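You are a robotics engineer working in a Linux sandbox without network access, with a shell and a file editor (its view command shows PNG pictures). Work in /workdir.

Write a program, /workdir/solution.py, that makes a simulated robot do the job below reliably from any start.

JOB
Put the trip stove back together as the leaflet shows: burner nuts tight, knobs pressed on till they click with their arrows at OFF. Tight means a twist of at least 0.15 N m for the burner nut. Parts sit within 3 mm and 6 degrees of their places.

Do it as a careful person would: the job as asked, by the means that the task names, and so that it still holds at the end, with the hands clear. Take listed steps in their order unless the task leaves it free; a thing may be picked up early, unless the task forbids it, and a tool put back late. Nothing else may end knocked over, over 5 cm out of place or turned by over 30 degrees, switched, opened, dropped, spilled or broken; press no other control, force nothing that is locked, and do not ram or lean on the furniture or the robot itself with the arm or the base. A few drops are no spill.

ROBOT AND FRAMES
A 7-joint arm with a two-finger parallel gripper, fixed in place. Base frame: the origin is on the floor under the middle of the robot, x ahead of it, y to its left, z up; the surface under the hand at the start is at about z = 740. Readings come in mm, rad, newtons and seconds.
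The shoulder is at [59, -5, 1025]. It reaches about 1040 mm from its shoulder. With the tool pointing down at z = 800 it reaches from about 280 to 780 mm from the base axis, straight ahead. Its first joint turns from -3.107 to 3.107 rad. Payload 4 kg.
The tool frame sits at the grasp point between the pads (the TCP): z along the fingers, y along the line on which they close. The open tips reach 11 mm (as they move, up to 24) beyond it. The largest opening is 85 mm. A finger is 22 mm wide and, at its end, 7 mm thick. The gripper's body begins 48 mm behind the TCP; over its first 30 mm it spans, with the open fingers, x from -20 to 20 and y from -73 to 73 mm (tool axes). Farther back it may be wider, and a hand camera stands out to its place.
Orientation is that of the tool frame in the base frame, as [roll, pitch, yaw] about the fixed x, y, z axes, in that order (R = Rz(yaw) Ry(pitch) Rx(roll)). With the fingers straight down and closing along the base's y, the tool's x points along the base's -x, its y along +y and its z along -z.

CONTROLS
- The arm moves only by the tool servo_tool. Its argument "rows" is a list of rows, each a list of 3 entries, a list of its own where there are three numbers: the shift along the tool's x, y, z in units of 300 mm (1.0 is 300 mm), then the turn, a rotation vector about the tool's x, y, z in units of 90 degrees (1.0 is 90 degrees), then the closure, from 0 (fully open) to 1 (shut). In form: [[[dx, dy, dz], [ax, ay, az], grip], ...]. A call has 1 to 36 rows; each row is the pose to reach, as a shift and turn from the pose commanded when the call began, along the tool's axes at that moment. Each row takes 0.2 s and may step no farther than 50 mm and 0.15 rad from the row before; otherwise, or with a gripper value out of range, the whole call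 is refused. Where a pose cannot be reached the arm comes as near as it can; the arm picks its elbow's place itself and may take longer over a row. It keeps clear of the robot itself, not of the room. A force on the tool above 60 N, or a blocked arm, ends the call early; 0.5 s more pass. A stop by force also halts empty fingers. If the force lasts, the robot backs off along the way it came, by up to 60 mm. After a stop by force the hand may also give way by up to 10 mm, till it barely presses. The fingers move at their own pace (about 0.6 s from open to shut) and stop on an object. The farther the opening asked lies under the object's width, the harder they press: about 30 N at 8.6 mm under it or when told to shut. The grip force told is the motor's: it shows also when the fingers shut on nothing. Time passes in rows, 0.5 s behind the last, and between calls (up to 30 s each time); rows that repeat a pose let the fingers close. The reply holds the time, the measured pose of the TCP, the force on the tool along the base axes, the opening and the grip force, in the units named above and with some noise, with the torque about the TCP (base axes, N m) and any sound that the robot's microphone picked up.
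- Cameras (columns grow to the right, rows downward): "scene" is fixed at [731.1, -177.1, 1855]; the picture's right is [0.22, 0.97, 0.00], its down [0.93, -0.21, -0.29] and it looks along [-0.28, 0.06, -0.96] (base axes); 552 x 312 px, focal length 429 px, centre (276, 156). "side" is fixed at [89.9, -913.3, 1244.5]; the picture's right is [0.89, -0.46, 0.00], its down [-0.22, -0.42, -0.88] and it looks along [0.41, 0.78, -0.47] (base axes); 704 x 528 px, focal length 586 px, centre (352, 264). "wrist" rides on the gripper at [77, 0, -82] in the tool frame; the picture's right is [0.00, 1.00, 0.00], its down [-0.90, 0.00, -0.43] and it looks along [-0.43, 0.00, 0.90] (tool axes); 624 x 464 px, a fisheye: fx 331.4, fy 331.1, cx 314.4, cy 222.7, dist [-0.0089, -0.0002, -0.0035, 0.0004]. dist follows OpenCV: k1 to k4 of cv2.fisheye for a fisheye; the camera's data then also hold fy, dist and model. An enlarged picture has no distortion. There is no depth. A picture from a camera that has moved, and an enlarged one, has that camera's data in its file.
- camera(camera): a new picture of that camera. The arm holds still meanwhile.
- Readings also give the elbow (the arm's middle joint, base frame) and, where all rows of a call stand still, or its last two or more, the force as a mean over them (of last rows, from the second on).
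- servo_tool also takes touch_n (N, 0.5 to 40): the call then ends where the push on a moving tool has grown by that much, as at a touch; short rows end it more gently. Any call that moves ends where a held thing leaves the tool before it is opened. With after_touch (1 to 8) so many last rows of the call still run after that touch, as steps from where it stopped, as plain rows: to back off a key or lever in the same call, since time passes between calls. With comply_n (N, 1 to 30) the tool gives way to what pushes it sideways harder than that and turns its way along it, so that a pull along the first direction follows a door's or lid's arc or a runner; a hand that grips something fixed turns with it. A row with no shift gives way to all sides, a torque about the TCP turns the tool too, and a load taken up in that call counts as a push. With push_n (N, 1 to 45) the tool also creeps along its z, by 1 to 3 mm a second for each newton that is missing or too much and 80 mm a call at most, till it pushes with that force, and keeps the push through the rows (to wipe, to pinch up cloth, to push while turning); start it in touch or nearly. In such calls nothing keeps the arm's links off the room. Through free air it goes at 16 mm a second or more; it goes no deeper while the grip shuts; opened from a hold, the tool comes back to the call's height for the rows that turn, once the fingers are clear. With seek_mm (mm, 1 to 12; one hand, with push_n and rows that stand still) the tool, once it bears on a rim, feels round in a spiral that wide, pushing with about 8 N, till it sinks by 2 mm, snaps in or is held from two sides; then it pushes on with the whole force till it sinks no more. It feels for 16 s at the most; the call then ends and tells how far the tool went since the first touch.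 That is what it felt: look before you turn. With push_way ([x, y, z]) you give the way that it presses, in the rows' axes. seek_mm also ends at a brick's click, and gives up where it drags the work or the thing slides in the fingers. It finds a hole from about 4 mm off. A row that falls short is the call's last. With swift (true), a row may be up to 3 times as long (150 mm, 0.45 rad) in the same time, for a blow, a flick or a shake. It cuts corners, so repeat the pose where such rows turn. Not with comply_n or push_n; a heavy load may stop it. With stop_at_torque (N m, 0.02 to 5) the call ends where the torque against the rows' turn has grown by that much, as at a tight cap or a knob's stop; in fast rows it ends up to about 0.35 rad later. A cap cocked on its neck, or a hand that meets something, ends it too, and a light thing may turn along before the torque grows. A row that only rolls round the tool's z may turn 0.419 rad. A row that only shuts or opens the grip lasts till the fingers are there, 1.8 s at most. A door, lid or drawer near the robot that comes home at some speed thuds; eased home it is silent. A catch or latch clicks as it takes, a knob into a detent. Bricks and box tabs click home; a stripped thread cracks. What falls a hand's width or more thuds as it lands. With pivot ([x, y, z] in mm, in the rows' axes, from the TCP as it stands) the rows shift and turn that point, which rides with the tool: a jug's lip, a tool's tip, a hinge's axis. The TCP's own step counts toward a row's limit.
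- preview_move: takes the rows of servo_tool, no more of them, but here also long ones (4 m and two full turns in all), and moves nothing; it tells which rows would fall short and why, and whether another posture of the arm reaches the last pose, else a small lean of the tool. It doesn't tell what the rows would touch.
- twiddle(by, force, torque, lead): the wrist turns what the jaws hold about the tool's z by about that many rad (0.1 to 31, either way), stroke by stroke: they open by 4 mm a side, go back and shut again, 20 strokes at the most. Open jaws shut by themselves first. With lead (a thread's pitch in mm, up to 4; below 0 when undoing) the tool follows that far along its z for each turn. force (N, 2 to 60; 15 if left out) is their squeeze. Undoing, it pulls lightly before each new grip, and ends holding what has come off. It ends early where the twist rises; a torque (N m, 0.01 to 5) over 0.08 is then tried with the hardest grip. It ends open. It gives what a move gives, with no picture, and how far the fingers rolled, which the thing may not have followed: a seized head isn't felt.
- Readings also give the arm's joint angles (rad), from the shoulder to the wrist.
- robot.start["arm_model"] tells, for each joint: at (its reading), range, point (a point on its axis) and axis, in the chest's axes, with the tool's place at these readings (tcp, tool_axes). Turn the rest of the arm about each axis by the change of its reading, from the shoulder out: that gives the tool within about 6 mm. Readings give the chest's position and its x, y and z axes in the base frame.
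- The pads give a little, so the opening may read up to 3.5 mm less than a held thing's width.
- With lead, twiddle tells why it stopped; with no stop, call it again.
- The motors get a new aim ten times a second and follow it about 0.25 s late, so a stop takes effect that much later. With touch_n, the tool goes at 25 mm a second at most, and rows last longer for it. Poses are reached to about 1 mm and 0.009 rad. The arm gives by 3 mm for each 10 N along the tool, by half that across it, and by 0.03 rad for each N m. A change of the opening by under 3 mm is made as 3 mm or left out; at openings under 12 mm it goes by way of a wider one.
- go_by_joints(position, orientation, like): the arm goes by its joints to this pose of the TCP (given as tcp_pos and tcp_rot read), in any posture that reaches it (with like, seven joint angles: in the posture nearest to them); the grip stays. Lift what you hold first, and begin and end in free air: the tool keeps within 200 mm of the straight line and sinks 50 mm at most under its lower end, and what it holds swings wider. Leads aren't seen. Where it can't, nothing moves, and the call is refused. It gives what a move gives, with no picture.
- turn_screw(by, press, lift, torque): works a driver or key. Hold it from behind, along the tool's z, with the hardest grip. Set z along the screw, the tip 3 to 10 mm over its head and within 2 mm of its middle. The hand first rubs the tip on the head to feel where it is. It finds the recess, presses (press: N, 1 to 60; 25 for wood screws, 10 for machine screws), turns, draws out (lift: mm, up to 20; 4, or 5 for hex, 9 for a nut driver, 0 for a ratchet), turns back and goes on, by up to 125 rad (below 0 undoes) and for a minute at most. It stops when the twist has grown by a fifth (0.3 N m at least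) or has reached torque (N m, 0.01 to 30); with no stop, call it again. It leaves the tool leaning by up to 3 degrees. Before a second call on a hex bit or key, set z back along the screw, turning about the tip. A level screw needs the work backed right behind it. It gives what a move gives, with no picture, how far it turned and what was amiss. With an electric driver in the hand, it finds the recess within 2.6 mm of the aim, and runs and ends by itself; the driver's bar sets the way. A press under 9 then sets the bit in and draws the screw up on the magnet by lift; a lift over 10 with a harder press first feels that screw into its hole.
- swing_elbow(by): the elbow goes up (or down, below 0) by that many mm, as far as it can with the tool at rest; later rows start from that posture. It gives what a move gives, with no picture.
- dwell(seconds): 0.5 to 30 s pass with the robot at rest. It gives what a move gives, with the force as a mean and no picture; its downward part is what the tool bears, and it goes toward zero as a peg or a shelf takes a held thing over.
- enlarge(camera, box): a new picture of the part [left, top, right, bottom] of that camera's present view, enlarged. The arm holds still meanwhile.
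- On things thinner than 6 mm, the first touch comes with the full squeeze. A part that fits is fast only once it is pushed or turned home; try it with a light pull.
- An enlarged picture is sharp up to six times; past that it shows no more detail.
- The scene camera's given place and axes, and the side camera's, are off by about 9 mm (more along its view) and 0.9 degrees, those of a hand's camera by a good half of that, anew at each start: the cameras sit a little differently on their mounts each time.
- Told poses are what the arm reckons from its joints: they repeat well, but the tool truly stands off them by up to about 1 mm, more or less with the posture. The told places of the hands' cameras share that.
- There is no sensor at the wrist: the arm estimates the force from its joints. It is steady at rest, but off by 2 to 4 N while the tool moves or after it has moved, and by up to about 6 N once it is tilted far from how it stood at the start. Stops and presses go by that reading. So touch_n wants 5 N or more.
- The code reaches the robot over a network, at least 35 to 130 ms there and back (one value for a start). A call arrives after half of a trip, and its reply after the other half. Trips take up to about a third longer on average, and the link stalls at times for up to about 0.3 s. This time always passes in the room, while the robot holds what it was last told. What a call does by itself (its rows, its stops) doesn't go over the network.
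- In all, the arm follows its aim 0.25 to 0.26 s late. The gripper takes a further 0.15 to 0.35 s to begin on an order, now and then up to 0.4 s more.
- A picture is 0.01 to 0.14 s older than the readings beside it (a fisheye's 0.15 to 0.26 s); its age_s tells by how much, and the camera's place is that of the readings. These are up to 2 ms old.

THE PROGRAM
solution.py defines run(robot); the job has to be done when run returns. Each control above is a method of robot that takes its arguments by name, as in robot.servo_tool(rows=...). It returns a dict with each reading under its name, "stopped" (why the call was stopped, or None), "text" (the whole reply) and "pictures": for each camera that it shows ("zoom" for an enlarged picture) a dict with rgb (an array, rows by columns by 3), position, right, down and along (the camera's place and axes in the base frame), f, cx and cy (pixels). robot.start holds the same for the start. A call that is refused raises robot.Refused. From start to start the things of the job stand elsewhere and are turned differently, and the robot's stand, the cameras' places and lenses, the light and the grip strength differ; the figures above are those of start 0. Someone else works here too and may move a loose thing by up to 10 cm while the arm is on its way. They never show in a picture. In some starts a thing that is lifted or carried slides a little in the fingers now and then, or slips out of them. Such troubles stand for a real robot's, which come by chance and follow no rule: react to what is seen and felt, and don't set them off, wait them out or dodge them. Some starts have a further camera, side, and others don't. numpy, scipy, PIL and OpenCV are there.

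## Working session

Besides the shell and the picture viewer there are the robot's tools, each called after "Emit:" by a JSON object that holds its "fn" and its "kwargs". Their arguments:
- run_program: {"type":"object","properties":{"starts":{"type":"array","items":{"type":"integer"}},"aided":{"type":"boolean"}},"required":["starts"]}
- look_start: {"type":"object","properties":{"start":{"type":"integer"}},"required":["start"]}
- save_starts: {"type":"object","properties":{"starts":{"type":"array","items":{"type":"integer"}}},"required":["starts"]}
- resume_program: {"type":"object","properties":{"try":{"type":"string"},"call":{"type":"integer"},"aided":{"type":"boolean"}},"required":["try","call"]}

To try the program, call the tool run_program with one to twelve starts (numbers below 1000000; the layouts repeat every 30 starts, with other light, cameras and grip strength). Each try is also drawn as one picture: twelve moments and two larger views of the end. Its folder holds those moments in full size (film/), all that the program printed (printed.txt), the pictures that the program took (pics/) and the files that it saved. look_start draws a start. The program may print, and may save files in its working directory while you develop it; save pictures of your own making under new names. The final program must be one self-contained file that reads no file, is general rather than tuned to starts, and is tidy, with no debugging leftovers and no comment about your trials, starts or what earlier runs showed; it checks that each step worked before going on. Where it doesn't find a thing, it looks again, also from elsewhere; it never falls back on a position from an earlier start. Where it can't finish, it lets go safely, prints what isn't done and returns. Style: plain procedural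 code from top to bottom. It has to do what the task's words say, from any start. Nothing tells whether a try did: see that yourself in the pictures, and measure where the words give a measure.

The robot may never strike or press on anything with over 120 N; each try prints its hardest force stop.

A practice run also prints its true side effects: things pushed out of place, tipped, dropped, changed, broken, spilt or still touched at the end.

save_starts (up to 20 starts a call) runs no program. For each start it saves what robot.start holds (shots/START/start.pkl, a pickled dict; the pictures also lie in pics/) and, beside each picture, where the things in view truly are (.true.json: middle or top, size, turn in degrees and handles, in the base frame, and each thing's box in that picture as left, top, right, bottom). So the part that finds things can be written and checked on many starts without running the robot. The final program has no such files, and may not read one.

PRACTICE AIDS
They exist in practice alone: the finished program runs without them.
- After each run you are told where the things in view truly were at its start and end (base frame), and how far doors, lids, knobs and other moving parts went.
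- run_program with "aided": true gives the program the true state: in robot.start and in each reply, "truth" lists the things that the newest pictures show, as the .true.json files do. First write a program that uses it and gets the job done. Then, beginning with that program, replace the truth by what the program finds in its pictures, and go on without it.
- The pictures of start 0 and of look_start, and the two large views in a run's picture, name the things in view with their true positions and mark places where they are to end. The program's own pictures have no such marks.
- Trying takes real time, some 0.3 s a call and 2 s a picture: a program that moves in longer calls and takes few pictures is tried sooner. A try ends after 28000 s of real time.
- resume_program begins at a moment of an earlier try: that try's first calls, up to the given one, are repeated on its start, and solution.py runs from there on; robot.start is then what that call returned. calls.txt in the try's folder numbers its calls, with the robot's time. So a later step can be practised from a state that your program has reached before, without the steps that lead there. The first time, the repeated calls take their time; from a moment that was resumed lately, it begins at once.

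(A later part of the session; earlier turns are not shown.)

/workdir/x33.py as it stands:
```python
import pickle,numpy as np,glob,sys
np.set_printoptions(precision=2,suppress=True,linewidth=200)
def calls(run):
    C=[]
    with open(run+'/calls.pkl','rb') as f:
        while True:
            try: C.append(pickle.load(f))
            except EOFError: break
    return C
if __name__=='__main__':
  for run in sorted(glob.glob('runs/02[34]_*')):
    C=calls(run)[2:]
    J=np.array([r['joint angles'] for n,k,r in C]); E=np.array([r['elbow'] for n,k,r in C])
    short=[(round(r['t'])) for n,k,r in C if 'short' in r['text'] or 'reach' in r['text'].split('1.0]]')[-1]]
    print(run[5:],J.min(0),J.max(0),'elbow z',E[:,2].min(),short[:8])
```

Emit:
{"fn": "run_program", "kwargs": {"starts": [1012,1013,1014,1015,1016,1017,1018,1019,1020,1021,1022,1023]}}

```text
start 1012: the program ran to its end; ended at 1097 s after 522 calls; force stops 0; side effects: none; picture: runs/027_start1012/film.png
truly, at the start (base frame, mm): trip stove middle [469.0, 309.0, 792.0], turned -43.0 degrees; drip pan middle [102.0, 399.0, 748.0], turned 129.0 degrees; brass flame ring middle [14.0, 487.0, 744.0], turned -54.0 degrees; copper simmer ring middle [281.0, 714.0, 744.0], turned -4.0 degrees; copper simmer ring middle [145.0, 641.0, 744.0], turned 143.0 degrees; black burner plate middle [309.0, 208.0, 744.0], turned -37.0 degrees; brass flame ring middle [-26.0, 576.0, 744.0], turned 136.0 degrees; black burner plate middle [425.0, 61.0, 744.0], turned -149.0 degrees; drip pan middle [196.0, 529.0, 748.0], turned -61.0 degrees; iron grate bar middle [560.0, 20.0, 779.0], turned -45.0 degrees; iron grate bar middle [590.0, -10.0, 779.0], turned -45.0 degrees; green windscreen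 middle [722.0, 86.0, 802.0], turned -45.0 degrees; green windscreen middle [689.0, 53.0, 802.0], turned -45.0 degrees; iron grate bar middle [619.0, -39.0, 779.0], turned -45.0 degrees; iron grate bar middle [649.0, -69.0, 779.0], turned -45.0 degrees; green windscreen middle [778.0, 142.0, 802.0], turned -45.0 degrees
truly, at the end (base frame, mm): trip stove middle [469.0, 310.0, 792.0], turned -43.0 degrees; drip pan middle [543.0, 262.0, 803.0], turned 128.0 degrees; brass flame ring middle [543.0, 261.0, 815.0], turned -29.0 degrees; copper simmer ring middle [404.0, 390.0, 823.0], turned -6.0 degrees; copper simmer ring middle [542.0, 261.0, 823.0], turned 141.0 degrees; black burner plate middle [543.0, 262.0, 831.0], turned -39.0 degrees; brass flame ring middle [404.0, 390.0, 815.0], turned 135.0 degrees; black burner plate middle [403.0, 390.0, 831.0], turned -152.0 degrees; drip pan middle [404.0, 391.0, 803.0], turned -60.0 degrees; iron grate bar middle [436.0, 360.0, 826.0], turned -43.0 degrees; iron grate bar middle [510.0, 292.0, 826.0], turned -43.0 degrees; green windscreen middle [470.0, 466.0, 849.0], turned -43.0 degrees; green windscreen middle [325.0, 459.0, 849.0], turned -133.0 degrees; iron grate bar middle [576.0, 231.0, 826.0], turned -43.0 degrees; iron grate bar middle [371.0, 421.0, 826.0], turned -43.0 degrees; green windscreen middle [617.0, 186.0, 849.0], turned -133.0 degrees
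The stove is put together.

start 1013: the program ran to its end; ended at 1142 s after 536 calls; force stops 0; side effects: none; picture: runs/027_start1013/film.png
truly, at the start (base frame, mm): trip stove middle [454.0, 397.0, 792.0], turned -45.0 degrees; drip pan middle [93.0, 493.0, 748.0], turned -54.0 degrees; brass flame ring middle [199.0, 815.0, 744.0], turned 83.0 degrees; copper simmer ring middle [126.0, 679.0, 744.0], turned -129.0 degrees; copper simmer ring middle [198.0, 647.0, 744.0], turned 118.0 degrees; black burner plate middle [350.0, 240.0, 744.0], turned -25.0 degrees; brass flame ring middle [20.0, 578.0, 744.0], turned -114.0 degrees; black burner plate middle [424.0, 144.0, 744.0], turned 116.0 degrees; drip pan middle [362.0, 748.0, 748.0], turned -134.0 degrees; iron grate bar middle [560.0, 91.0, 779.0], turned -45.0 degrees; iron grate bar middle [590.0, 61.0, 779.0], turned -45.0 degrees; green windscreen middle [722.0, 157.0, 802.0], turned -45.0 degrees; green windscreen middle [689.0, 124.0, 802.0], turned -45.0 degrees; iron grate bar middle [619.0, 31.0, 779.0], turned -45.0 degrees; iron grate bar middle [649.0, 2.0, 779.0], turned -45.0 degrees; green windscreen middle [778.0, 213.0, 802.0], turned -45.0 degrees
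truly, at the end (base frame, mm): trip stove middle [454.0, 397.0, 792.0], turned -45.0 degrees; drip pan middle [526.0, 345.0, 803.0], turned -55.0 degrees; brass flame ring middle [392.0, 480.0, 815.0], turned 48.0 degrees; copper simmer ring middle [391.0, 480.0, 823.0], turned -130.0 degrees; copper simmer ring middle [525.0, 345.0, 823.0], turned 118.0 degrees; black burner plate middle [525.0, 345.0, 831.0], turned -28.0 degrees; brass flame ring middle [526.0, 345.0, 815.0], turned -115.0 degrees; black burner plate middle [391.0, 480.0, 831.0], turned 114.0 degrees; drip pan middle [392.0, 481.0, 803.0], turned -122.0 degrees; iron grate bar middle [424.0, 448.0, 826.0], turned -45.0 degrees; iron grate bar middle [494.0, 377.0, 826.0], turned -45.0 degrees; green windscreen middle [458.0, 551.0, 849.0], turned -45.0 degrees; green windscreen middle [314.0, 552.0, 849.0], turned 45.0 degrees; iron grate bar middle [557.0, 313.0, 826.0], turned -45.0 degrees; iron grate bar middle [360.0, 512.0, 826.0], turned -45.0 degrees; green windscreen middle [597.0, 267.0, 849.0], turned 45.0 degrees
The stove is put together.

start 1014: the program ran to its end; ended at 1059 s after 508 calls; force stops 0; side effects: none; picture: runs/027_start1014/film.png
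truly, at the start (base frame, mm): trip stove middle [565.0, -11.0, 792.0], turned -92.0 degrees; drip pan middle [381.0, 308.0, 748.0], turned -79.0 degrees; brass flame ring middle [506.0, 279.0, 744.0], turned 3.0 degrees; copper simmer ring middle [700.0, 288.0, 744.0], turned -89.0 degrees; copper simmer ring middle [683.0, 398.0, 744.0], turned -145.0 degrees; black burner plate middle [358.0, 45.0, 744.0], turned -116.0 degrees; brass flame ring middle [578.0, 489.0, 744.0], turned -95.0 degrees; black burner plate middle [372.0, -186.0, 744.0], turned -21.0 degrees; drip pan middle [427.0, 509.0, 748.0], turned 61.0 degrees; iron grate bar middle [410.0, -282.0, 779.0], turned -90.0 degrees; iron grate bar middle [410.0, -324.0, 779.0], turned -90.0 degrees; green windscreen middle [571.0, -350.0, 802.0], turned -90.0 degrees; green windscreen middle [525.0, -350.0, 802.0], turned -90.0 degrees; iron grate bar middle [410.0, -366.0, 779.0], turned -90.0 degrees; iron grate bar middle [410.0, -408.0, 779.0], turned -90.0 degrees; green windscreen middle [651.0, -350.0, 802.0], turned -90.0 degrees
truly, at the end (base frame, mm): trip stove middle [565.0, -11.0, 792.0], turned -92.0 degrees; drip pan middle [578.0, -98.0, 803.0], turned -79.0 degrees; brass flame ring middle [578.0, -98.0, 815.0], turned -45.0 degrees; copper simmer ring middle [578.0, -98.0, 823.0], turned -57.0 degrees; copper simmer ring middle [583.0, 92.0, 823.0], turned -146.0 degrees; black burner plate middle [577.0, -98.0, 831.0], turned -118.0 degrees; brass flame ring middle [584.0, 92.0, 815.0], turned -96.0 degrees; black burner plate middle [583.0, 92.0, 831.0], turned -46.0 degrees; drip pan middle [584.0, 91.0, 803.0], turned 61.0 degrees; iron grate bar middle [582.0, 47.0,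 826.0], turned -92.0 degrees; iron grate bar middle [579.0, -53.0, 826.0], turned -92.0 degrees; green windscreen middle [682.0, 91.0, 849.0], turned -92.0 degrees; green windscreen middle [582.0, 194.0, 849.0], turned -2.0 degrees; iron grate bar middle [577.0, -144.0, 826.0], turned -92.0 degrees; iron grate bar middle [584.0, 137.0, 826.0], turned -92.0 degrees; green windscreen middle [570.0, -201.0, 849.0], turned -2.0 degrees
The stove is put together.

start 1015: the program ran to its end; ended at 1089 s after 504 calls; force stops 0; side effects: none; picture: runs/027_start1015/film.png
truly, at the start (base frame, mm): trip stove middle [522.0, -71.0, 792.0], turned -91.0 degrees; drip pan middle [400.0, 256.0, 748.0], turned 67.0 degrees; brass flame ring middle [342.0, 454.0, 744.0], turned 61.0 degrees; copper simmer ring middle [625.0, 254.0, 744.0], turned -87.0 degrees; copper simmer ring middle [524.0, 452.0, 744.0], turned 176.0 degrees; black burner plate middle [321.0, -215.0, 744.0], turned -52.0 degrees; brass flame ring middle [283.0, 336.0, 744.0], turned -80.0 degrees; black burner plate middle [293.0, -106.0, 744.0], turned 168.0 degrees; drip pan middle [662.0, 407.0, 748.0], turned 75.0 degrees; iron grate bar middle [360.0, -332.0, 779.0], turned -90.0 degrees; iron grate bar middle [360.0, -374.0, 779.0], turned -90.0 degrees; green windscreen middle [521.0, -400.0, 802.0], turned -90.0 degrees; green windscreen middle [475.0, -400.0, 802.0], turned -90.0 degrees; iron grate bar middle [360.0, -416.0, 779.0], turned -90.0 degrees; iron grate bar middle [360.0, -458.0, 779.0], turned -90.0 degrees; green windscreen middle [601.0, -400.0, 802.0], turned -90.0 degrees
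truly, at the end (base frame, mm): trip stove middle [522.0, -71.0, 792.0], turned -91.0 degrees; drip pan middle [535.0, -158.0, 803.0], turned 67.0 degrees; brass flame ring middle [538.0, 32.0, 815.0], turned 60.0 degrees; copper simmer ring middle [534.0, -158.0, 823.0], turned -90.0 degrees; copper simmer ring middle [539.0, 31.0, 823.0], turned 173.0 degrees; black burner plate middle [538.0, 32.0, 831.0], turned -55.0 degrees; brass flame ring middle [534.0, -158.0, 815.0], turned -81.0 degrees; black burner plate middle [534.0, -158.0, 831.0], turned 165.0 degrees; drip pan middle [538.0, 32.0, 803.0], turned 75.0 degrees; iron grate bar middle [538.0, -13.0, 826.0], turned -91.0 degrees; iron grate bar middle [535.0, -113.0, 826.0], turned -91.0 degrees; green windscreen middle [638.0, 32.0, 849.0], turned -91.0 degrees; green windscreen middle [536.0, 137.0, 849.0], turned -1.0 degrees; iron grate bar middle [533.0, -203.0, 826.0], turned -91.0 degrees; iron grate bar middle [540.0, 77.0, 826.0], turned -91.0 degrees; green windscreen middle [527.0, -263.0, 849.0], turned -1.0 degrees
The stove is put together.

start 1016: the program ran to its end; ended at 1088 s after 515 calls; force stops 0; side effects: none; picture: runs/027_start1016/film.png
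truly, at the start (base frame, mm): trip stove middle [512.0, -160.0, 792.0], turned -85.0 degrees; drip pan middle [331.0, 146.0, 748.0], turned 88.0 degrees; brass flame ring middle [440.0, 326.0, 744.0], turned -135.0 degrees; copper simmer ring middle [302.0, 363.0, 744.0], turned -142.0 degrees; copper simmer ring middle [739.0, 259.0, 744.0], turned -29.0 degrees; black burner plate middle [293.0, -343.0, 744.0], turned -52.0 degrees; brass flame ring middle [326.0, 249.0, 744.0], turned -82.0 degrees; black burner plate middle [300.0, -221.0, 744.0], turned 74.0 degrees; drip pan middle [470.0, 203.0, 748.0], turned -101.0 degrees; iron grate bar middle [360.0, -432.0, 779.0], turned -90.0 degrees; iron grate bar middle [360.0, -474.0, 779.0], turned -90.0 degrees; green windscreen middle [521.0, -500.0, 802.0], turned -90.0 degrees; green windscreen middle [475.0, -500.0, 802.0], turned -90.0 degrees; iron grate bar middle [360.0, -516.0, 779.0], turned -90.0 degrees; iron grate bar middle [360.0, -558.0, 779.0], turned -90.0 degrees; green windscreen middle [601.0, -500.0, 802.0], turned -90.0 degrees
truly, at the end (base frame, mm): trip stove middle [512.0, -160.0, 792.0], turned -85.0 degrees; drip pan middle [536.0, -245.0, 803.0], turned 88.0 degrees; brass flame ring middle [517.0, -56.0, 815.0], turned -136.0 degrees; copper simmer ring middle [535.0, -245.0, 823.0], turned -144.0 degrees; copper simmer ring middle [517.0, -56.0, 823.0], turned -31.0 degrees; black burner plate middle [517.0, -56.0, 831.0], turned -90.0 degrees; brass flame ring middle [535.0, -245.0, 815.0], turned -83.0 degrees; black burner plate middle [535.0, -245.0, 831.0], turned 72.0 degrees; drip pan middle [518.0, -57.0, 803.0], turned -100.0 degrees; iron grate bar middle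 [522.0, -101.0, 826.0], turned -85.0 degrees; iron grate bar middle [531.0, -201.0, 826.0], turned -85.0 degrees; green windscreen middle [613.0, -43.0, 849.0], turned -85.0 degrees; green windscreen middle [504.0, 46.0, 849.0], turned -175.0 degrees; iron grate bar middle [539.0, -290.0, 826.0], turned -85.0 degrees; iron grate bar middle [513.0, -11.0, 826.0], turned -85.0 degrees; green windscreen middle [541.0, -348.0, 849.0], turned -175.0 degrees
The stove is put together.

start 1017: the program ran to its end; ended at 1084 s after 495 calls; force stops 0; side effects: none; picture: runs/027_start1017/film.png
truly, at the start (base frame, mm): trip stove middle [505.0, -11.0, 792.0], turned -89.0 degrees; drip pan middle [326.0, 299.0, 748.0], turned -97.0 degrees; brass flame ring middle [304.0, 494.0, 744.0], turned 68.0 degrees; copper simmer ring middle [567.0, 489.0, 744.0], turned -98.0 degrees; copper simmer ring middle [639.0, 293.0, 744.0], turned 13.0 degrees; black burner plate middle [312.0, -148.0, 744.0], turned 10.0 degrees; brass flame ring middle [400.0, 480.0, 744.0], turned 62.0 degrees; black burner plate middle [291.0, 29.0, 744.0], turned -98.0 degrees; drip pan middle [462.0, 292.0, 748.0], turned 8.0 degrees; iron grate bar middle [360.0, -282.0, 779.0], turned -90.0 degrees; iron grate bar middle [360.0, -324.0, 779.0], turned -90.0 degrees; green windscreen middle [521.0, -350.0, 802.0], turned -90.0 degrees; green windscreen middle [475.0, -350.0, 802.0], turned -90.0 degrees; iron grate bar middle [360.0, -366.0, 779.0], turned -90.0 degrees; iron grate bar middle [360.0, -408.0, 779.0], turned -90.0 degrees; green windscreen middle [601.0, -350.0, 802.0], turned -90.0 degrees
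truly, at the end (base frame, mm): trip stove middle [505.0, -11.0, 792.0], turned -89.0 degrees; drip pan middle [522.0, -97.0, 803.0], turned -97.0 degrees; brass flame ring middle [522.0, -98.0, 815.0], turned 67.0 degrees; copper simmer ring middle [518.0, 92.0, 823.0], turned -100.0 degrees; black burner plate middle [518.0, 92.0, 831.0], turned 8.0 degrees; brass flame ring middle [518.0, 92.0, 815.0], turned 61.0 degrees; black burner plate middle [522.0, -97.0, 831.0], turned -111.0 degrees; drip pan middle [519.0, 92.0, 803.0], turned 8.0 degrees; iron grate bar middle [519.0, 47.0, 826.0], turned -89.0 degrees; iron grate bar middle [520.0, -52.0, 826.0], turned -89.0 degrees; green windscreen middle [619.0, 97.0, 849.0], turned -89.0 degrees; green windscreen middle [512.0, 200.0, 849.0], turned -179.0 degrees; iron grate bar middle [522.0, -142.0, 826.0], turned -89.0 degrees; iron grate bar middle [518.0, 137.0, 826.0], turned -89.0 degrees; green windscreen middle [518.0, -203.0, 849.0], turned -179.0 degrees; green windscreen middle [621.0, -99.0, 849.0], turned -89.0 degrees
The stove is put together.

start 1018: the program ran to its end; ended at 1057 s after 491 calls; force stops 0; side effects: none; picture: runs/027_start1018/film.png
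truly, at the start (base frame, mm): trip stove middle [391.0, 364.0, 792.0], turned -47.0 degrees; drip pan middle [48.0, 501.0, 748.0], turned -47.0 degrees; brass flame ring middle [-47.0, 560.0, 744.0], turned -46.0 degrees; copper simmer ring middle [58.0, 646.0, 744.0], turned -95.0 degrees; copper simmer ring middle [50.0, 774.0, 744.0], turned 111.0 degrees; black burner plate middle [219.0, 265.0, 744.0], turned -51.0 degrees; brass flame ring middle [-112.0, 644.0, 744.0], turned 37.0 degrees; black burner plate middle [343.0, 138.0, 744.0], turned 45.0 degrees; drip pan middle [163.0, 565.0, 748.0], turned -44.0 degrees; iron grate bar middle [489.0, 91.0, 779.0], turned -45.0 degrees; iron grate bar middle [519.0, 61.0, 779.0], turned -45.0 degrees; green windscreen middle [651.0, 157.0, 802.0], turned -45.0 degrees; green windscreen middle [619.0, 124.0, 802.0], turned -45.0 degrees; iron grate bar middle [549.0, 31.0, 779.0], turned -45.0 degrees; iron grate bar middle [578.0, 2.0, 779.0], turned -45.0 degrees; green windscreen middle [708.0, 213.0, 802.0], turned -45.0 degrees
truly, at the end (base frame, mm): trip stove middle [391.0, 364.0, 792.0], turned -47.0 degrees; drip pan middle [461.0, 310.0, 803.0], turned -47.0 degrees; brass flame ring middle [461.0, 310.0, 815.0], turned -47.0 degrees; copper simmer ring middle [461.0, 310.0, 823.0], turned -95.0 degrees; copper simmer ring middle [332.0, 449.0, 823.0], turned 75.0 degrees; black burner plate middle [461.0, 310.0, 831.0], turned -30.0 degrees; brass flame ring middle [332.0, 449.0, 815.0], turned 36.0 degrees; black burner plate middle [332.0, 449.0, 831.0], turned 42.0 degrees; drip pan middle [332.0, 449.0, 803.0], turned -44.0 degrees; iron grate bar middle [363.0, 417.0, 826.0], turned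 -47.0 degrees; iron grate bar middle [431.0, 344.0, 826.0], turned -47.0 degrees; green windscreen middle [403.0, 518.0, 849.0], turned -47.0 degrees; green windscreen middle [257.0, 523.0, 849.0], turned 43.0 degrees; iron grate bar middle [493.0, 278.0, 826.0], turned -47.0 degrees; iron grate bar middle [301.0, 482.0, 826.0], turned -47.0 degrees; green windscreen middle [530.0, 230.0, 849.0], turned 43.0 degrees
The stove is put together.

start 1019: the program ran to its end; ended at 1124 s after 512 calls; force stops 0; side effects: none; picture: runs/027_start1019/film.png
truly, at the start (base frame, mm): trip stove middle [447.0, -114.0, 792.0], turned -91.0 degrees; drip pan middle [258.0, 250.0, 748.0], turned 1.0 degrees; brass flame ring middle [451.0, 445.0, 744.0], turned -164.0 degrees; copper simmer ring middle [664.0, 353.0, 744.0], turned -19.0 degrees; copper simmer ring middle [610.0, 270.0, 744.0], turned -4.0 degrees; black burner plate middle [255.0, -56.0, 744.0], turned -105.0 degrees; brass flame ring middle [300.0, 365.0, 744.0], turned 99.0 degrees; black burner plate middle [259.0, -235.0, 744.0], turned -76.0 degrees; drip pan middle [396.0, 225.0, 748.0], turned -174.0 degrees; iron grate bar middle [310.0, -382.0, 779.0], turned -90.0 degrees; iron grate bar middle [310.0, -424.0, 779.0], turned -90.0 degrees; green windscreen middle [471.0, -450.0, 802.0], turned -90.0 degrees; green windscreen middle [425.0, -450.0, 802.0], turned -90.0 degrees; iron grate bar middle [310.0, -466.0, 779.0], turned -90.0 degrees; iron grate bar middle [310.0, -508.0, 779.0], turned -90.0 degrees; green windscreen middle [551.0, -450.0, 802.0], turned -90.0 degrees
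truly, at the end (base frame, mm): trip stove middle [447.0, -114.0, 792.0], turned -91.0 degrees; drip pan middle [461.0, -201.0, 803.0], turned 1.0 degrees; brass flame ring middle [462.0, -11.0, 815.0], turned -166.0 degrees; copper simmer ring middle [462.0, -11.0, 823.0], turned -20.0 degrees; copper simmer ring middle [461.0, -201.0, 823.0], turned -6.0 degrees; black burner plate middle [460.0, -201.0, 831.0], turned -107.0 degrees; brass flame ring middle [460.0, -201.0, 815.0], turned 98.0 degrees; black burner plate middle [462.0, -11.0, 831.0], turned -79.0 degrees; drip pan middle [462.0, -11.0, 803.0], turned -174.0 degrees; iron grate bar middle [463.0, -56.0, 826.0], turned -91.0 degrees; iron grate bar middle [461.0, -156.0, 826.0], turned -90.0 degrees; green windscreen middle [560.0, -9.0, 849.0], turned -91.0 degrees; green windscreen middle [459.0, 92.0, 849.0], turned -1.0 degrees; iron grate bar middle [460.0, -246.0, 826.0], turned -90.0 degrees; iron grate bar middle [464.0, 34.0, 826.0], turned -90.0 degrees; green windscreen middle [456.0, -305.0, 849.0], turned -1.0 degrees
The stove is put together.

start 1020: the program ran to its end; ended at 1050 s after 486 calls; force stops 0; side effects: none; picture: runs/027_start1020/film.png
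truly, at the start (base frame, mm): trip stove middle [445.0, -109.0, 792.0], turned -91.0 degrees; drip pan middle [270.0, 202.0, 748.0], turned -94.0 degrees; brass flame ring middle [509.0, 429.0, 744.0], turned -61.0 degrees; copper simmer ring middle [329.0, 337.0, 744.0], turned 71.0 degrees; copper simmer ring middle [628.0, 204.0, 744.0], turned -11.0 degrees; black burner plate middle [254.0, -57.0, 744.0], turned -88.0 degrees; brass flame ring middle [289.0, 421.0, 744.0], turned -12.0 degrees; black burner plate middle [256.0, -145.0, 744.0], turned 19.0 degrees; drip pan middle [411.0, 215.0, 748.0], turned -163.0 degrees; iron grate bar middle [310.0, -382.0, 779.0], turned -90.0 degrees; iron grate bar middle [310.0, -424.0, 779.0], turned -90.0 degrees; green windscreen middle [471.0, -450.0, 802.0], turned -90.0 degrees; green windscreen middle [425.0, -450.0, 802.0], turned -90.0 degrees; iron grate bar middle [310.0, -466.0, 779.0], turned -90.0 degrees; iron grate bar middle [310.0, -508.0, 779.0], turned -90.0 degrees; green windscreen middle [551.0, -450.0, 802.0], turned -90.0 degrees
truly, at the end (base frame, mm): trip stove middle [445.0, -109.0, 792.0], turned -91.0 degrees; drip pan middle [460.0, -196.0, 803.0], turned -94.0 degrees; brass flame ring middle [461.0, -5.0, 815.0], turned -62.0 degrees; copper simmer ring middle [459.0, -196.0, 823.0], turned 69.0 degrees; copper simmer ring middle [461.0, -5.0, 823.0], turned -13.0 degrees; black burner plate middle [459.0, -195.0, 831.0], turned -68.0 degrees; brass flame ring middle [459.0, -196.0, 815.0], turned -14.0 degrees; black burner plate middle [461.0, -5.0, 831.0], turned 17.0 degrees; drip pan middle [461.0, -5.0, 803.0], turned -163.0 degrees; iron grate bar middle [460.0, -50.0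, 826.0], turned -91.0 degrees; iron grate bar middle [459.0, -151.0, 826.0], turned -90.0 degrees; green windscreen middle [561.0, -3.0, 849.0], turned -91.0 degrees; green windscreen middle [457.0, 100.0, 849.0], turned -1.0 degrees; iron grate bar middle [459.0, -241.0, 826.0], turned -90.0 degrees; iron grate bar middle [461.0, 40.0, 826.0], turned -91.0 degrees; green windscreen middle [454.0, -301.0, 849.0], turned 0.0 degrees
The stove is put together.

start 1021: the program ran to its end; ended at 1087 s after 492 calls; force stops 0; side effects: none; picture: runs/027_start1021/film.png
truly, at the start (base frame, mm): trip stove middle [502.0, -14.0, 792.0], turned -93.0 degrees; drip pan middle [327.0, 287.0, 748.0], turned -95.0 degrees; brass flame ring middle [311.0, 435.0, 744.0], turned 24.0 degrees; copper simmer ring middle [491.0, 436.0, 744.0], turned 48.0 degrees; copper simmer ring middle [386.0, 434.0, 744.0], turned 91.0 degrees; black burner plate middle [287.0, -155.0, 744.0], turned -139.0 degrees; brass flame ring middle [683.0, 277.0, 744.0], turned 133.0 degrees; black burner plate middle [280.0, -23.0, 744.0], turned 61.0 degrees; drip pan middle [468.0, 319.0, 748.0], turned -87.0 degrees; iron grate bar middle [360.0, -282.0, 779.0], turned -90.0 degrees; iron grate bar middle [360.0, -324.0, 779.0], turned -90.0 degrees; green windscreen middle [521.0, -350.0, 802.0], turned -90.0 degrees; green windscreen middle [475.0, -350.0, 802.0], turned -90.0 degrees; iron grate bar middle [360.0, -366.0, 779.0], turned -90.0 degrees; iron grate bar middle [360.0, -408.0, 779.0], turned -90.0 degrees; green windscreen middle [601.0, -350.0, 802.0], turned -90.0 degrees
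truly, at the end (base frame, mm): trip stove middle [502.0, -14.0, 792.0], turned -93.0 degrees; drip pan middle [512.0, -102.0, 803.0], turned -95.0 degrees; brass flame ring middle [511.0, -102.0, 815.0], turned 23.0 degrees; copper simmer ring middle [522.0, 87.0, 823.0], turned 44.0 degrees; copper simmer ring middle [512.0, -102.0, 823.0], turned 89.0 degrees; black burner plate middle [522.0, 88.0, 831.0], turned -142.0 degrees; brass flame ring middle [522.0, 87.0, 815.0], turned 74.0 degrees; black burner plate middle [511.0, -102.0, 831.0], turned 59.0 degrees; drip pan middle [523.0, 87.0, 803.0], turned -87.0 degrees; iron grate bar middle [520.0, 43.0, 826.0], turned -93.0 degrees; iron grate bar middle [515.0, -57.0, 826.0], turned -93.0 degrees; green windscreen middle [621.0, 85.0, 849.0], turned -93.0 degrees; green windscreen middle [524.0, 193.0, 849.0], turned -3.0 degrees; iron grate bar middle [509.0, -147.0, 826.0], turned -93.0 degrees; iron grate bar middle [525.0, 132.0, 826.0], turned -93.0 degrees; green windscreen middle [502.0, -206.0, 849.0], turned -3.0 degrees
The stove is put together.

start 1022: the program ran to its end; ended at 1054 s after 479 calls; force stops 0; side effects: none; picture: runs/027_start1022/film.png
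truly, at the start (base frame, mm): trip stove middle [444.0, 349.0, 792.0], turned -44.0 degrees; drip pan middle [99.0, 458.0, 748.0], turned -47.0 degrees; brass flame ring middle [48.0, 571.0, 744.0], turned -107.0 degrees; copper simmer ring middle [154.0, 761.0, 744.0], turned 148.0 degrees; copper simmer ring middle [432.0, 722.0, 744.0], turned 157.0 degrees; black burner plate middle [298.0, 202.0, 744.0], turned 28.0 degrees; brass flame ring middle [28.0, 681.0, 744.0], turned 0.0 degrees; black burner plate middle [438.0, 76.0, 744.0], turned 138.0 degrees; drip pan middle [200.0, 540.0, 748.0], turned -37.0 degrees; iron grate bar middle [525.0, 55.0, 779.0], turned -45.0 degrees; iron grate bar middle [554.0, 26.0, 779.0], turned -45.0 degrees; green windscreen middle [687.0, 121.0, 802.0], turned -45.0 degrees; green windscreen middle [654.0, 89.0, 802.0], turned -45.0 degrees; iron grate bar middle [584.0, -4.0, 779.0], turned -45.0 degrees; iron grate bar middle [614.0, -34.0, 779.0], turned -45.0 degrees; green windscreen middle [743.0, 178.0, 802.0], turned -45.0 degrees
truly, at the end (base frame, mm): trip stove middle [444.0, 349.0, 792.0], turned -44.0 degrees; drip pan middle [518.0, 300.0, 803.0], turned -47.0 degrees; brass flame ring middle [518.0, 300.0, 815.0], turned -108.0 degrees; copper simmer ring middle [518.0, 299.0, 823.0], turned 130.0 degrees; copper simmer ring middle [379.0, 430.0, 823.0], turned 144.0 degrees; black burner plate middle [517.0, 299.0, 831.0], turned 25.0 degrees; brass flame ring middle [379.0, 430.0, 815.0], turned -1.0 degrees; black burner plate middle [379.0, 430.0, 831.0], turned 76.0 degrees; drip pan middle [380.0, 431.0, 803.0], turned -37.0 degrees; iron grate bar middle [412.0, 399.0, 826.0], turned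 -43.0 degrees; iron grate bar middle [485.0, 331.0, 826.0], turned -43.0 degrees; green windscreen middle [444.0, 502.0, 849.0], turned -43.0 degrees; green windscreen middle [300.0, 500.0, 849.0], turned -133.0 degrees; iron grate bar middle [550.0, 269.0, 826.0], turned -44.0 degrees; iron grate bar middle [347.0, 461.0, 826.0], turned -43.0 degrees; green windscreen middle [589.0, 225.0, 849.0], turned -133.0 degrees
The stove is put together.

start 1023: the program ran to its end; ended at 1089 s after 529 calls; force stops 0; side effects: none; picture: runs/027_start1023/film.png
truly, at the start (base frame, mm): trip stove middle [524.0, -98.0, 792.0], turned -93.0 degrees; drip pan middle [336.0, 218.0, 748.0], turned -85.0 degrees; brass flame ring middle [321.0, 381.0, 744.0], turned -125.0 degrees; copper simmer ring middle [493.0, 436.0, 744.0], turned -141.0 degrees; copper simmer ring middle [640.0, 297.0, 744.0], turned 149.0 degrees; black burner plate middle [322.0, -295.0, 744.0], turned -135.0 degrees; brass flame ring middle [727.0, 208.0, 744.0], turned -161.0 degrees; black burner plate middle [317.0, -143.0, 744.0], turned -96.0 degrees; drip pan middle [473.0, 199.0, 748.0], turned -87.0 degrees; iron grate bar middle [360.0, -382.0, 779.0], turned -90.0 degrees; iron grate bar middle [360.0, -424.0, 779.0], turned -90.0 degrees; green windscreen middle [521.0, -450.0, 802.0], turned -90.0 degrees; green windscreen middle [475.0, -450.0, 802.0], turned -90.0 degrees; iron grate bar middle [360.0, -466.0, 779.0], turned -90.0 degrees; iron grate bar middle [360.0, -508.0, 779.0], turned -90.0 degrees; green windscreen middle [601.0, -450.0, 802.0], turned -90.0 degrees
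truly, at the end (base frame, mm): trip stove middle [524.0, -98.0, 792.0], turned -93.0 degrees; drip pan middle [534.0, -185.0, 803.0], turned -85.0 degrees; brass flame ring middle [534.0, -186.0, 815.0], turned -126.0 degrees; copper simmer ring middle [533.0, -185.0, 823.0], turned -143.0 degrees; copper simmer ring middle [545.0, 4.0, 823.0], turned 147.0 degrees; black burner plate middle [545.0, 4.0, 831.0], turned 177.0 degrees; brass flame ring middle [545.0, 5.0, 815.0], turned 141.0 degrees; black burner plate middle [533.0, -186.0, 831.0], turned -99.0 degrees; drip pan middle [546.0, 4.0, 803.0], turned -99.0 degrees; iron grate bar middle [542.0, -41.0, 826.0], turned -93.0 degrees; iron grate bar middle [537.0, -140.0, 826.0], turned -93.0 degrees; green windscreen middle [644.0, 1.0, 849.0], turned -93.0 degrees; green windscreen middle [547.0, 107.0, 849.0], turned -3.0 degrees; iron grate bar middle [531.0, -230.0, 826.0], turned -93.0 degrees; iron grate bar middle [548.0, 49.0, 826.0], turned -93.0 degrees; green windscreen middle [524.0, -292.0, 849.0], turned -3.0 degrees
The stove is put together.
```

```bash
cd /workdir && ls runs/027_start1016 runs/027_start1016/film && ls runs/027_start1016/pics | tail -5 && tail -5 runs/027_start1016/calls.txt | cut -c1-300
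```

```text
runs/027_start1016:
calls.txt
film
film.png
pics
printed.txt
solution.py

runs/027_start1016/film:
00_0s.png
01_31s.png
02_59s.png
03_93s.png
04_125s.png
05_167s.png
06_213s.png
07_265s.png
08_420s.png
09_713s.png
10_882s.png
11_1088s.png
548_wrist.png
549_zoom.json
549_zoom.png
558_zoom.json
558_zoom.png
511 1084.6 s servo_tool
512 1085.5 s servo_tool
513 1085.6 s enlarge
514 1086.6 s servo_tool
515 1088.4 s servo_tool
```

View /workdir/runs/027_start1016/film.png

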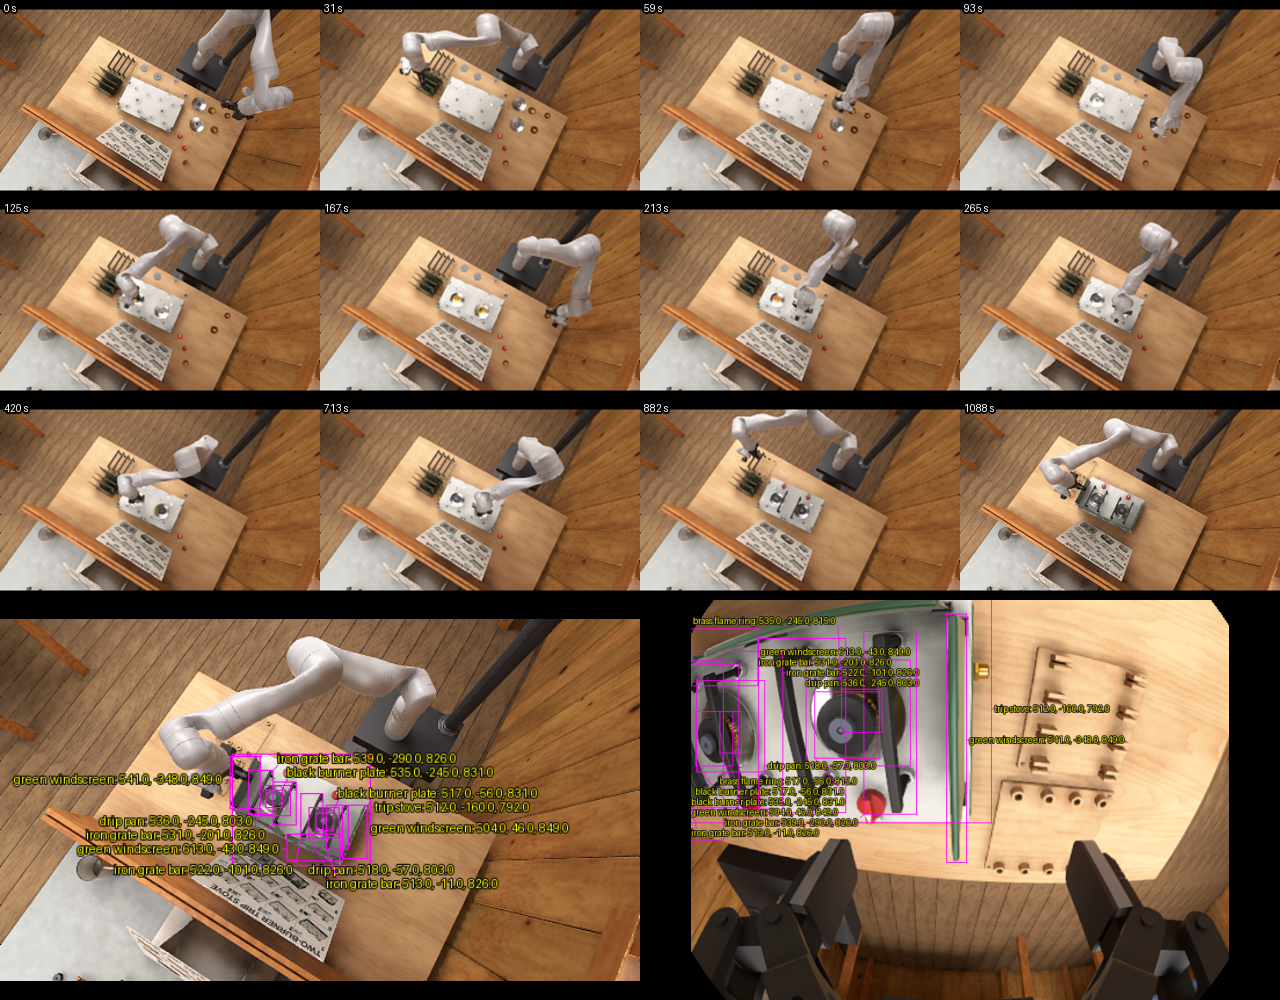

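```bash
cd /workdir && cat > x42.py <<'EOF'
import glob,numpy as np
from x33 import calls
import pickle
for run in sorted(glob.glob('runs/019_*'))[:2]:
    try: C=calls(run)
    except Exception as e: print(run,e); continue
    T=[r['truth'] for n,k,r in C if r.get('truth')]
    print(run,len(T))
    for t in T[-1]: print(t)
EOF
python3 x42.py | cut -c1-330; ls start0/pics; cat start0/pics/000_scene.json | cut -c1-600; ls shots | head -3; ls shots/0/pics 2>/dev/null
```

```text
runs/019_start0 362
{'name': 'trip stove', 'centre': [445.0, -108.0, 792.0], 'size': [436.0, 250.0, 104.0], 'yaw': -91.0, 'tilt': 0, 'foot_top_z': [740.0, 844.0]}
{'name': 'drip pan', 'centre': [459.0, -196.0, 803.0], 'size': [104.0, 104.0, 16.0], 'yaw': -94.0, 'tilt': 0, 'foot_top_z': [795.0, 811.0]}
{'name': 'brass flame ring', 'centre': [461.0, -6.0, 815.0], 'size': [54.0, 54.0, 8.0], 'yaw': -62.0, 'tilt': 0, 'foot_top_z': [811.0, 819.0]}
{'name': 'copper simmer ring', 'centre': [459.0, -196.0, 823.0], 'size': [42.0, 42.0, 8.0], 'yaw': 72.0, 'tilt': 0, 'foot_top_z': [819.0, 827.0]}
{'name': 'copper simmer ring', 'centre': [461.0, -5.0, 823.0], 'size': [42.0, 42.0, 8.0], 'yaw': -13.0, 'tilt': 0, 'foot_top_z': [819.0, 827.0]}
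{'name': 'black burner plate', 'centre': [458.0, -195.0, 831.0], 'size': [58.0, 57.0, 8.0], 'yaw': -67.0, 'tilt': 0, 'foot_top_z': [827.0, 835.0]}
{'name': 'brass flame ring', 'centre': [459.0, -196.0, 815.0], 'size': [54.0, 54.0, 8.0], 'yaw': -14.0, 'tilt': 0, 'foot_top_z': [811.0, 819.0]}
{'name': 'black burner plate', 'centre': [460.0, -5.0, 831.0], 'size': [58.0, 57.0, 8.0], 'yaw': 18.0, 'tilt': 0, 'foot_top_z': [827.0, 835.0]}
{'name': 'drip pan', 'centre': [461.0, -6.0, 803.0], 'size': [104.0, 104.0, 16.0], 'yaw': -163.0, 'tilt': 0, 'foot_top_z': [795.0, 811.0]}
{'name': 'iron grate bar', 'centre': [461.0, 39.0, 826.0], 'size': [10.0, 156.0, 63.0], 'yaw': -91.0, 'tilt': 0, 'foot_top_z': [795.0, 858.0]}
{'name': 'iron grate bar', 'centre': [460.0, -51.0, 826.0], 'size': [10.0, 156.0, 63.0], 'yaw': -90.0, 'tilt': 0, 'foot_top_z': [795.0, 858.0]}
{'name': 'green windscreen', 'centre': [558.0, -4.0, 849.0], 'size': [180.0, 6.0, 108.0], 'yaw': -90.0, 'tilt': 1, 'foot_top_z': [795.0, 903.0]}
{'name': 'green windscreen', 'centre': [457.0, 97.0, 849.0], 'size': [180.0, 6.0, 108.0], 'yaw': -1.0, 'tilt': 3, 'foot_top_z': [795.0, 903.0]}
{'name': 'iron grate bar', 'centre': [459.0, -151.0, 826.0], 'size': [10.0, 156.0, 63.0], 'yaw': -91.0, 'tilt': 0, 'foot_top_z': [795.0, 858.0]}
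{'name': 'iron grate bar', 'centre': [459.0, -241.0, 826.0], 'size': [10.0, 156.0, 63.0], 'yaw': -90.0, 'tilt': 0, 'foot_top_z': [795.0, 858.0]}
{'name': 'green windscreen', 'centre': [454.0, -301.0, 849.0], 'size': [180.0, 6.0, 108.0], 'yaw': 0.0, 'tilt': 1, 'foot_top_z': [795.0, 903.0]}
runs/019_start10 473
{'name': 'trip stove', 'centre': [354.0, 446.0, 792.0], 'size': [436.0, 250.0, 104.0], 'yaw': -44.0, 'tilt': 0, 'foot_top_z': [740.0, 844.0]}
{'name': 'drip pan', 'centre': [427.0, 397.0, 803.0], 'size': [104.0, 104.0, 16.0], 'yaw': -44.0, 'tilt': 0, 'foot_top_z': [795.0, 811.0]}
{'name': 'brass flame ring', 'centre': [290.0, 527.0, 815.0], 'size': [54.0, 54.0, 8.0], 'yaw': 95.0, 'tilt': 0, 'foot_top_z': [811.0, 819.0]}
{'name': 'copper simmer ring', 'centre': [427.0, 396.0, 823.0], 'size': [42.0, 42.0, 8.0], 'yaw': -140.0, 'tilt': 0, 'foot_top_z': [819.0, 827.0]}
{'name': 'copper simmer ring', 'centre': [289.0, 528.0, 823.0], 'size': [42.0, 42.0, 8.0], 'yaw': 1.0, 'tilt': 0, 'foot_top_z': [819.0, 827.0]}
{'name': 'black burner plate', 'centre': [289.0, 527.0, 831.0], 'size': [58.0, 57.0, 8.0], 'yaw': -158.0, 'tilt': 0, 'foot_top_z': [827.0, 835.0]}
{'name': 'brass flame ring', 'centre': [427.0, 396.0, 815.0], 'size': [54.0, 54.0, 8.0], 'yaw': -46.0, 'tilt': 0, 'foot_top_z': [811.0, 819.0]}
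{'name': 'black burner plate', 'centre': [427.0, 396.0, 831.0], 'size': [58.0, 57.0, 8.0], 'yaw': -8.0, 'tilt': 0, 'foot_top_z': [827.0, 835.0]}
{'name': 'drip pan', 'centre': [290.0, 528.0, 803.0], 'size': [104.0, 104.0, 16.0], 'yaw': -42.0, 'tilt': 0, 'foot_top_z': [795.0, 811.0]}
{'name': 'iron grate bar', 'centre': [257.0, 559.0, 826.0], 'size': [10.0, 156.0, 63.0], 'yaw': -44.0, 'tilt': 0, 'foot_top_z': [795.0, 858.0]}
{'name': 'iron grate bar', 'centre': [322.0, 496.0, 826.0], 'size': [10.0, 156.0, 63.0], 'yaw': -44.0, 'tilt': 0, 'foot_top_z': [795.0, 858.0]}
{'name': 'green windscreen', 'centre': [354.0, 599.0, 849.0], 'size': [180.0, 6.0, 108.0], 'yaw': -44.0, 'tilt': 2, 'foot_top_z': [795.0, 903.0]}
{'name': 'green windscreen', 'centre': [210.0, 598.0, 849.0], 'size': [180.0, 6.0, 108.0], 'yaw': -134.0, 'tilt': 1, 'foot_top_z': [795.0, 903.0]}
{'name': 'iron grate bar', 'centre': [394.0, 428.0, 826.0], 'size': [10.0, 156.0, 63.0], 'yaw': -44.0, 'tilt': 0, 'foot_top_z': [795.0, 858.0]}
{'name': 'iron grate bar', 'centre': [460.0, 365.0, 826.0], 'size': [10.0, 156.0, 63.0], 'yaw': -44.0, 'tilt': 0, 'foot_top_z': [795.0, 858.0]}
{'name': 'green windscreen', 'centre': [502.0, 321.0, 849.0], 'size': [180.0, 6.0, 108.0], 'yaw': -134.0, 'tilt': 2, 'foot_top_z': [795.0, 903.0]}
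000_scene.json
000_scene.png
000_side.json
000_side.png
000_wrist.json
000_wrist.png
{"position": [731.1, -177.1, 1855.0], "right": [0.2234, 0.9747, 0.0], "down": [0.9337, -0.214, -0.287], "along": [-0.2798, 0.0641, -0.9579], "f": 428.6, "cx": 276.0, "cy": 156.0, "age_s": 0.064}
0
1
10
000_scene.json
000_scene.png
000_scene.true.json
000_side.json
000_side.png
000_side.true.json
000_wrist.json
000_wrist.png
000_wrist.true.json
```

```bash
cd /workdir && cat > x43.py <<'EOF'
import glob,numpy as np,os,collections
from x33 import calls
from scipy.optimize import least_squares
rows=[]
def frame(T):
    st=[t for t in T if t['name']=='trip stove'][0]
    y0=np.radians(st['yaw']); c=np.array(st['centre'][:2])
    R=lambda a:np.array([[np.cos(a),-np.sin(a)],[np.sin(a),np.cos(a)]])
    c0=c-R(y0)@[8,0]
    P=[(c,np.array([8,0.]))]
    for t in T:
        if t['centre'][2]>800 and t['name']!='green windscreen' and t['centre'][2]<835:
            l=(np.array(t['centre'][:2])-c0)@R(y0)
            cand=[(x,15) for x in((-140,-50,50,140) if 'bar' in t['name'] else(-95,95))]
            b=min(cand,key=lambda q:np.hypot(*(l-q)))
            if np.hypot(*(l-b))<6:P.append((np.array(t['centre'][:2]),np.array(b,float)))
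    f=lambda v:np.r_[np.concatenate([v[:2]+R(v[2])@b-a for a,b in P]),(v[2]-y0)*57*1.5]
    v=least_squares(f,[*c0,y0]).x
    return v[:2],R(v[2]),len(P)
for run in sorted(glob.glob('runs/0*')):
    if not os.path.exists(run+'/calls.pkl'): continue
    T=[r['truth'] for n,k,r in calls(run) if r.get('truth')]
    if not T: continue
    seen={}
    for TT in T[-120:]:
        if not any(t['name']=='trip stove' for t in TT): continue
        if not any(t['name']=='green windscreen' and t['centre'][2]==849 for t in TT): continue
        c,R,n=frame(TT)
        if n<5: continue
        for t in TT:
            if t['name']=='green windscreen' and t['centre'][2]==849:
                l=(np.array(t['centre'][:2])-c)@R
                i=int(np.argmin([np.hypot(*(l-q)) for q in[(-200.5,10.4),(-98,112.4),(98,112.4),(200.5,10.4)]]))
                if i not in seen or n>=seen[i][3]-3: seen[i]=(i,l,t['tilt'],n,run[5:])
    rows+=seen.values()
for i in range(4):
    print('place',i)
    for r in sorted([r for r in rows if r[0]==i],key=lambda r:r[1][0 if i in(0,3) else 1]): print('  ',r[1].round(1),r[2],r[3],r[4])
EOF
python3 x43.py
```

```text
place 0
   [-203.    10.1] 3 13 019_start14
   [-202.7   10.8] 3 13 019_start12
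   [-202.4   10. ] 3 5 020_start22
   [-201.4   10.4] 1 13 016_start10
   [-201.2   11. ] 1 13 019_start10
   [-201.1   11.1] 1 13 016_start7
   [-201.    11.1] 1 5 020_start37
   [-201.    10.6] 1 5 020_start19
   [-200.6   10.5] 0 5 020_start31
   [-200.5   10.5] 0 13 016_start1
   [-200.5   10.5] 0 6 018_start6
   [-200.5    9.9] 0 13 016_start6
   [-200.5   11.2] 1 13 019_start16
   [-200.4   10.6] 0 5 020_start1
   [-200.2   11. ] 1 13 019_start15
   [-200.1   10.2] 0 13 016_start4
   [-200.     9.2] 0 13 016_start9
   [-200.    10.5] 0 13 016_start8
   [-199.9   10.7] 0 5 020_start13
   [-199.3   10.7] 0 13 016_start11
   [-199.    11.1] 2 5 020_start7
   [-199.    10.9] 1 5 020_start25
   [-199.    11.6] 1 13 019_start7
   [-198.9   10.4] 1 12 016_start13
   [-198.2   10.8] 3 13 019_start3
   [-197.9   10.6] 3 13 019_start13
   [-197.9   10.8] 3 5 020_start43
   [-197.8    9.9] 3 5 020_start34
   [-197.7   10.3] 3 13 019_start0
   [-197.6   10.6] 3 6 018_start1
   [-197.5   10.3] 3 13 019_start4
place 1
   [-99.3 110.6] 3 5 020_start19
   [-98.5 110.7] 3 13 019_start14
   [-98. 111.] 3 13 019_start3
   [-98.3 111.1] 3 13 019_start16
   [-97.7 111.2] 2 13 019_start10
   [-96.7 111.5] 3 13 019_start15
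   [-98.2 111.5] 2 5 020_start31
   [-98.6 112.2] 1 13 019_start7
   [-98.1 112.2] 1 5 020_start34
   [-97.7 112.3] 1 13 019_start0
   [-97.7 112.4] 1 13 019_start13
   [-97.5 112.5] 1 5 020_start43
   [-98.1 112.5] 1 5 020_start1
   [-97.5 112.5] 1 5 020_start37
   [-97.5 112.6] 0 13 019_start12
   [-97.6 113.1] 0 5 020_start22
   [-98.5 113.5] 0 5 020_start7
   [-97.4 113.6] 0 6 018_start1
   [-97.6 113.7] 0 6 018_start6
   [-97.1 114. ] 2 5 020_start25
   [-97.7 115.4] 2 13 019_start4
   [-97.6 115.5] 3 5 020_start13
place 2
   [  0.1 -16.4] 0 6 018_start6
   [  0.9 -16.3] 1 13 019_start12
   [  0.6 -15.8] 1 13 019_start0
   [  0.1 -14.1] 0 5 020_start13
   [  0.1 -14.1] 0 5 020_start43
   [  1.3 -12.8] 1 13 019_start10
place 3
   [195.9   3. ] 5 13 016_start10
   [197.  12.] 3 5 020_start37
   [197.4  10.8] 3 5 020_start22
   [197.6  10.4] 3 13 019_start3
   [198.  10.] 3 13 019_start16
   [198.   10.1] 3 5 020_start31
   [198.2  11.4] 3 13 019_start15
   [198.2  10.1] 3 5 020_start1
   [198.6  10.7] 2 6 018_start6
   [199.3  11.6] 1 13 019_start13
   [200.   10.3] 1 13 019_start14
   [200.   10.7] 0 6 018_start1
   [200.3  11.8] 1 5 020_start34
   [200.3  11.2] 1 13 019_start0
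   [200.4  10.2] 0 5 020_start43
   [200.7  10.4] 1 13 019_start4
   [201.  12.] 1 5 020_start7
   [201.3  12.3] 2 13 019_start10
   [201.4  10.2] 2 5 020_start13
   [201.7  10.3] 2 5 020_start19
   [202.1  11.1] 3 5 020_start25
```

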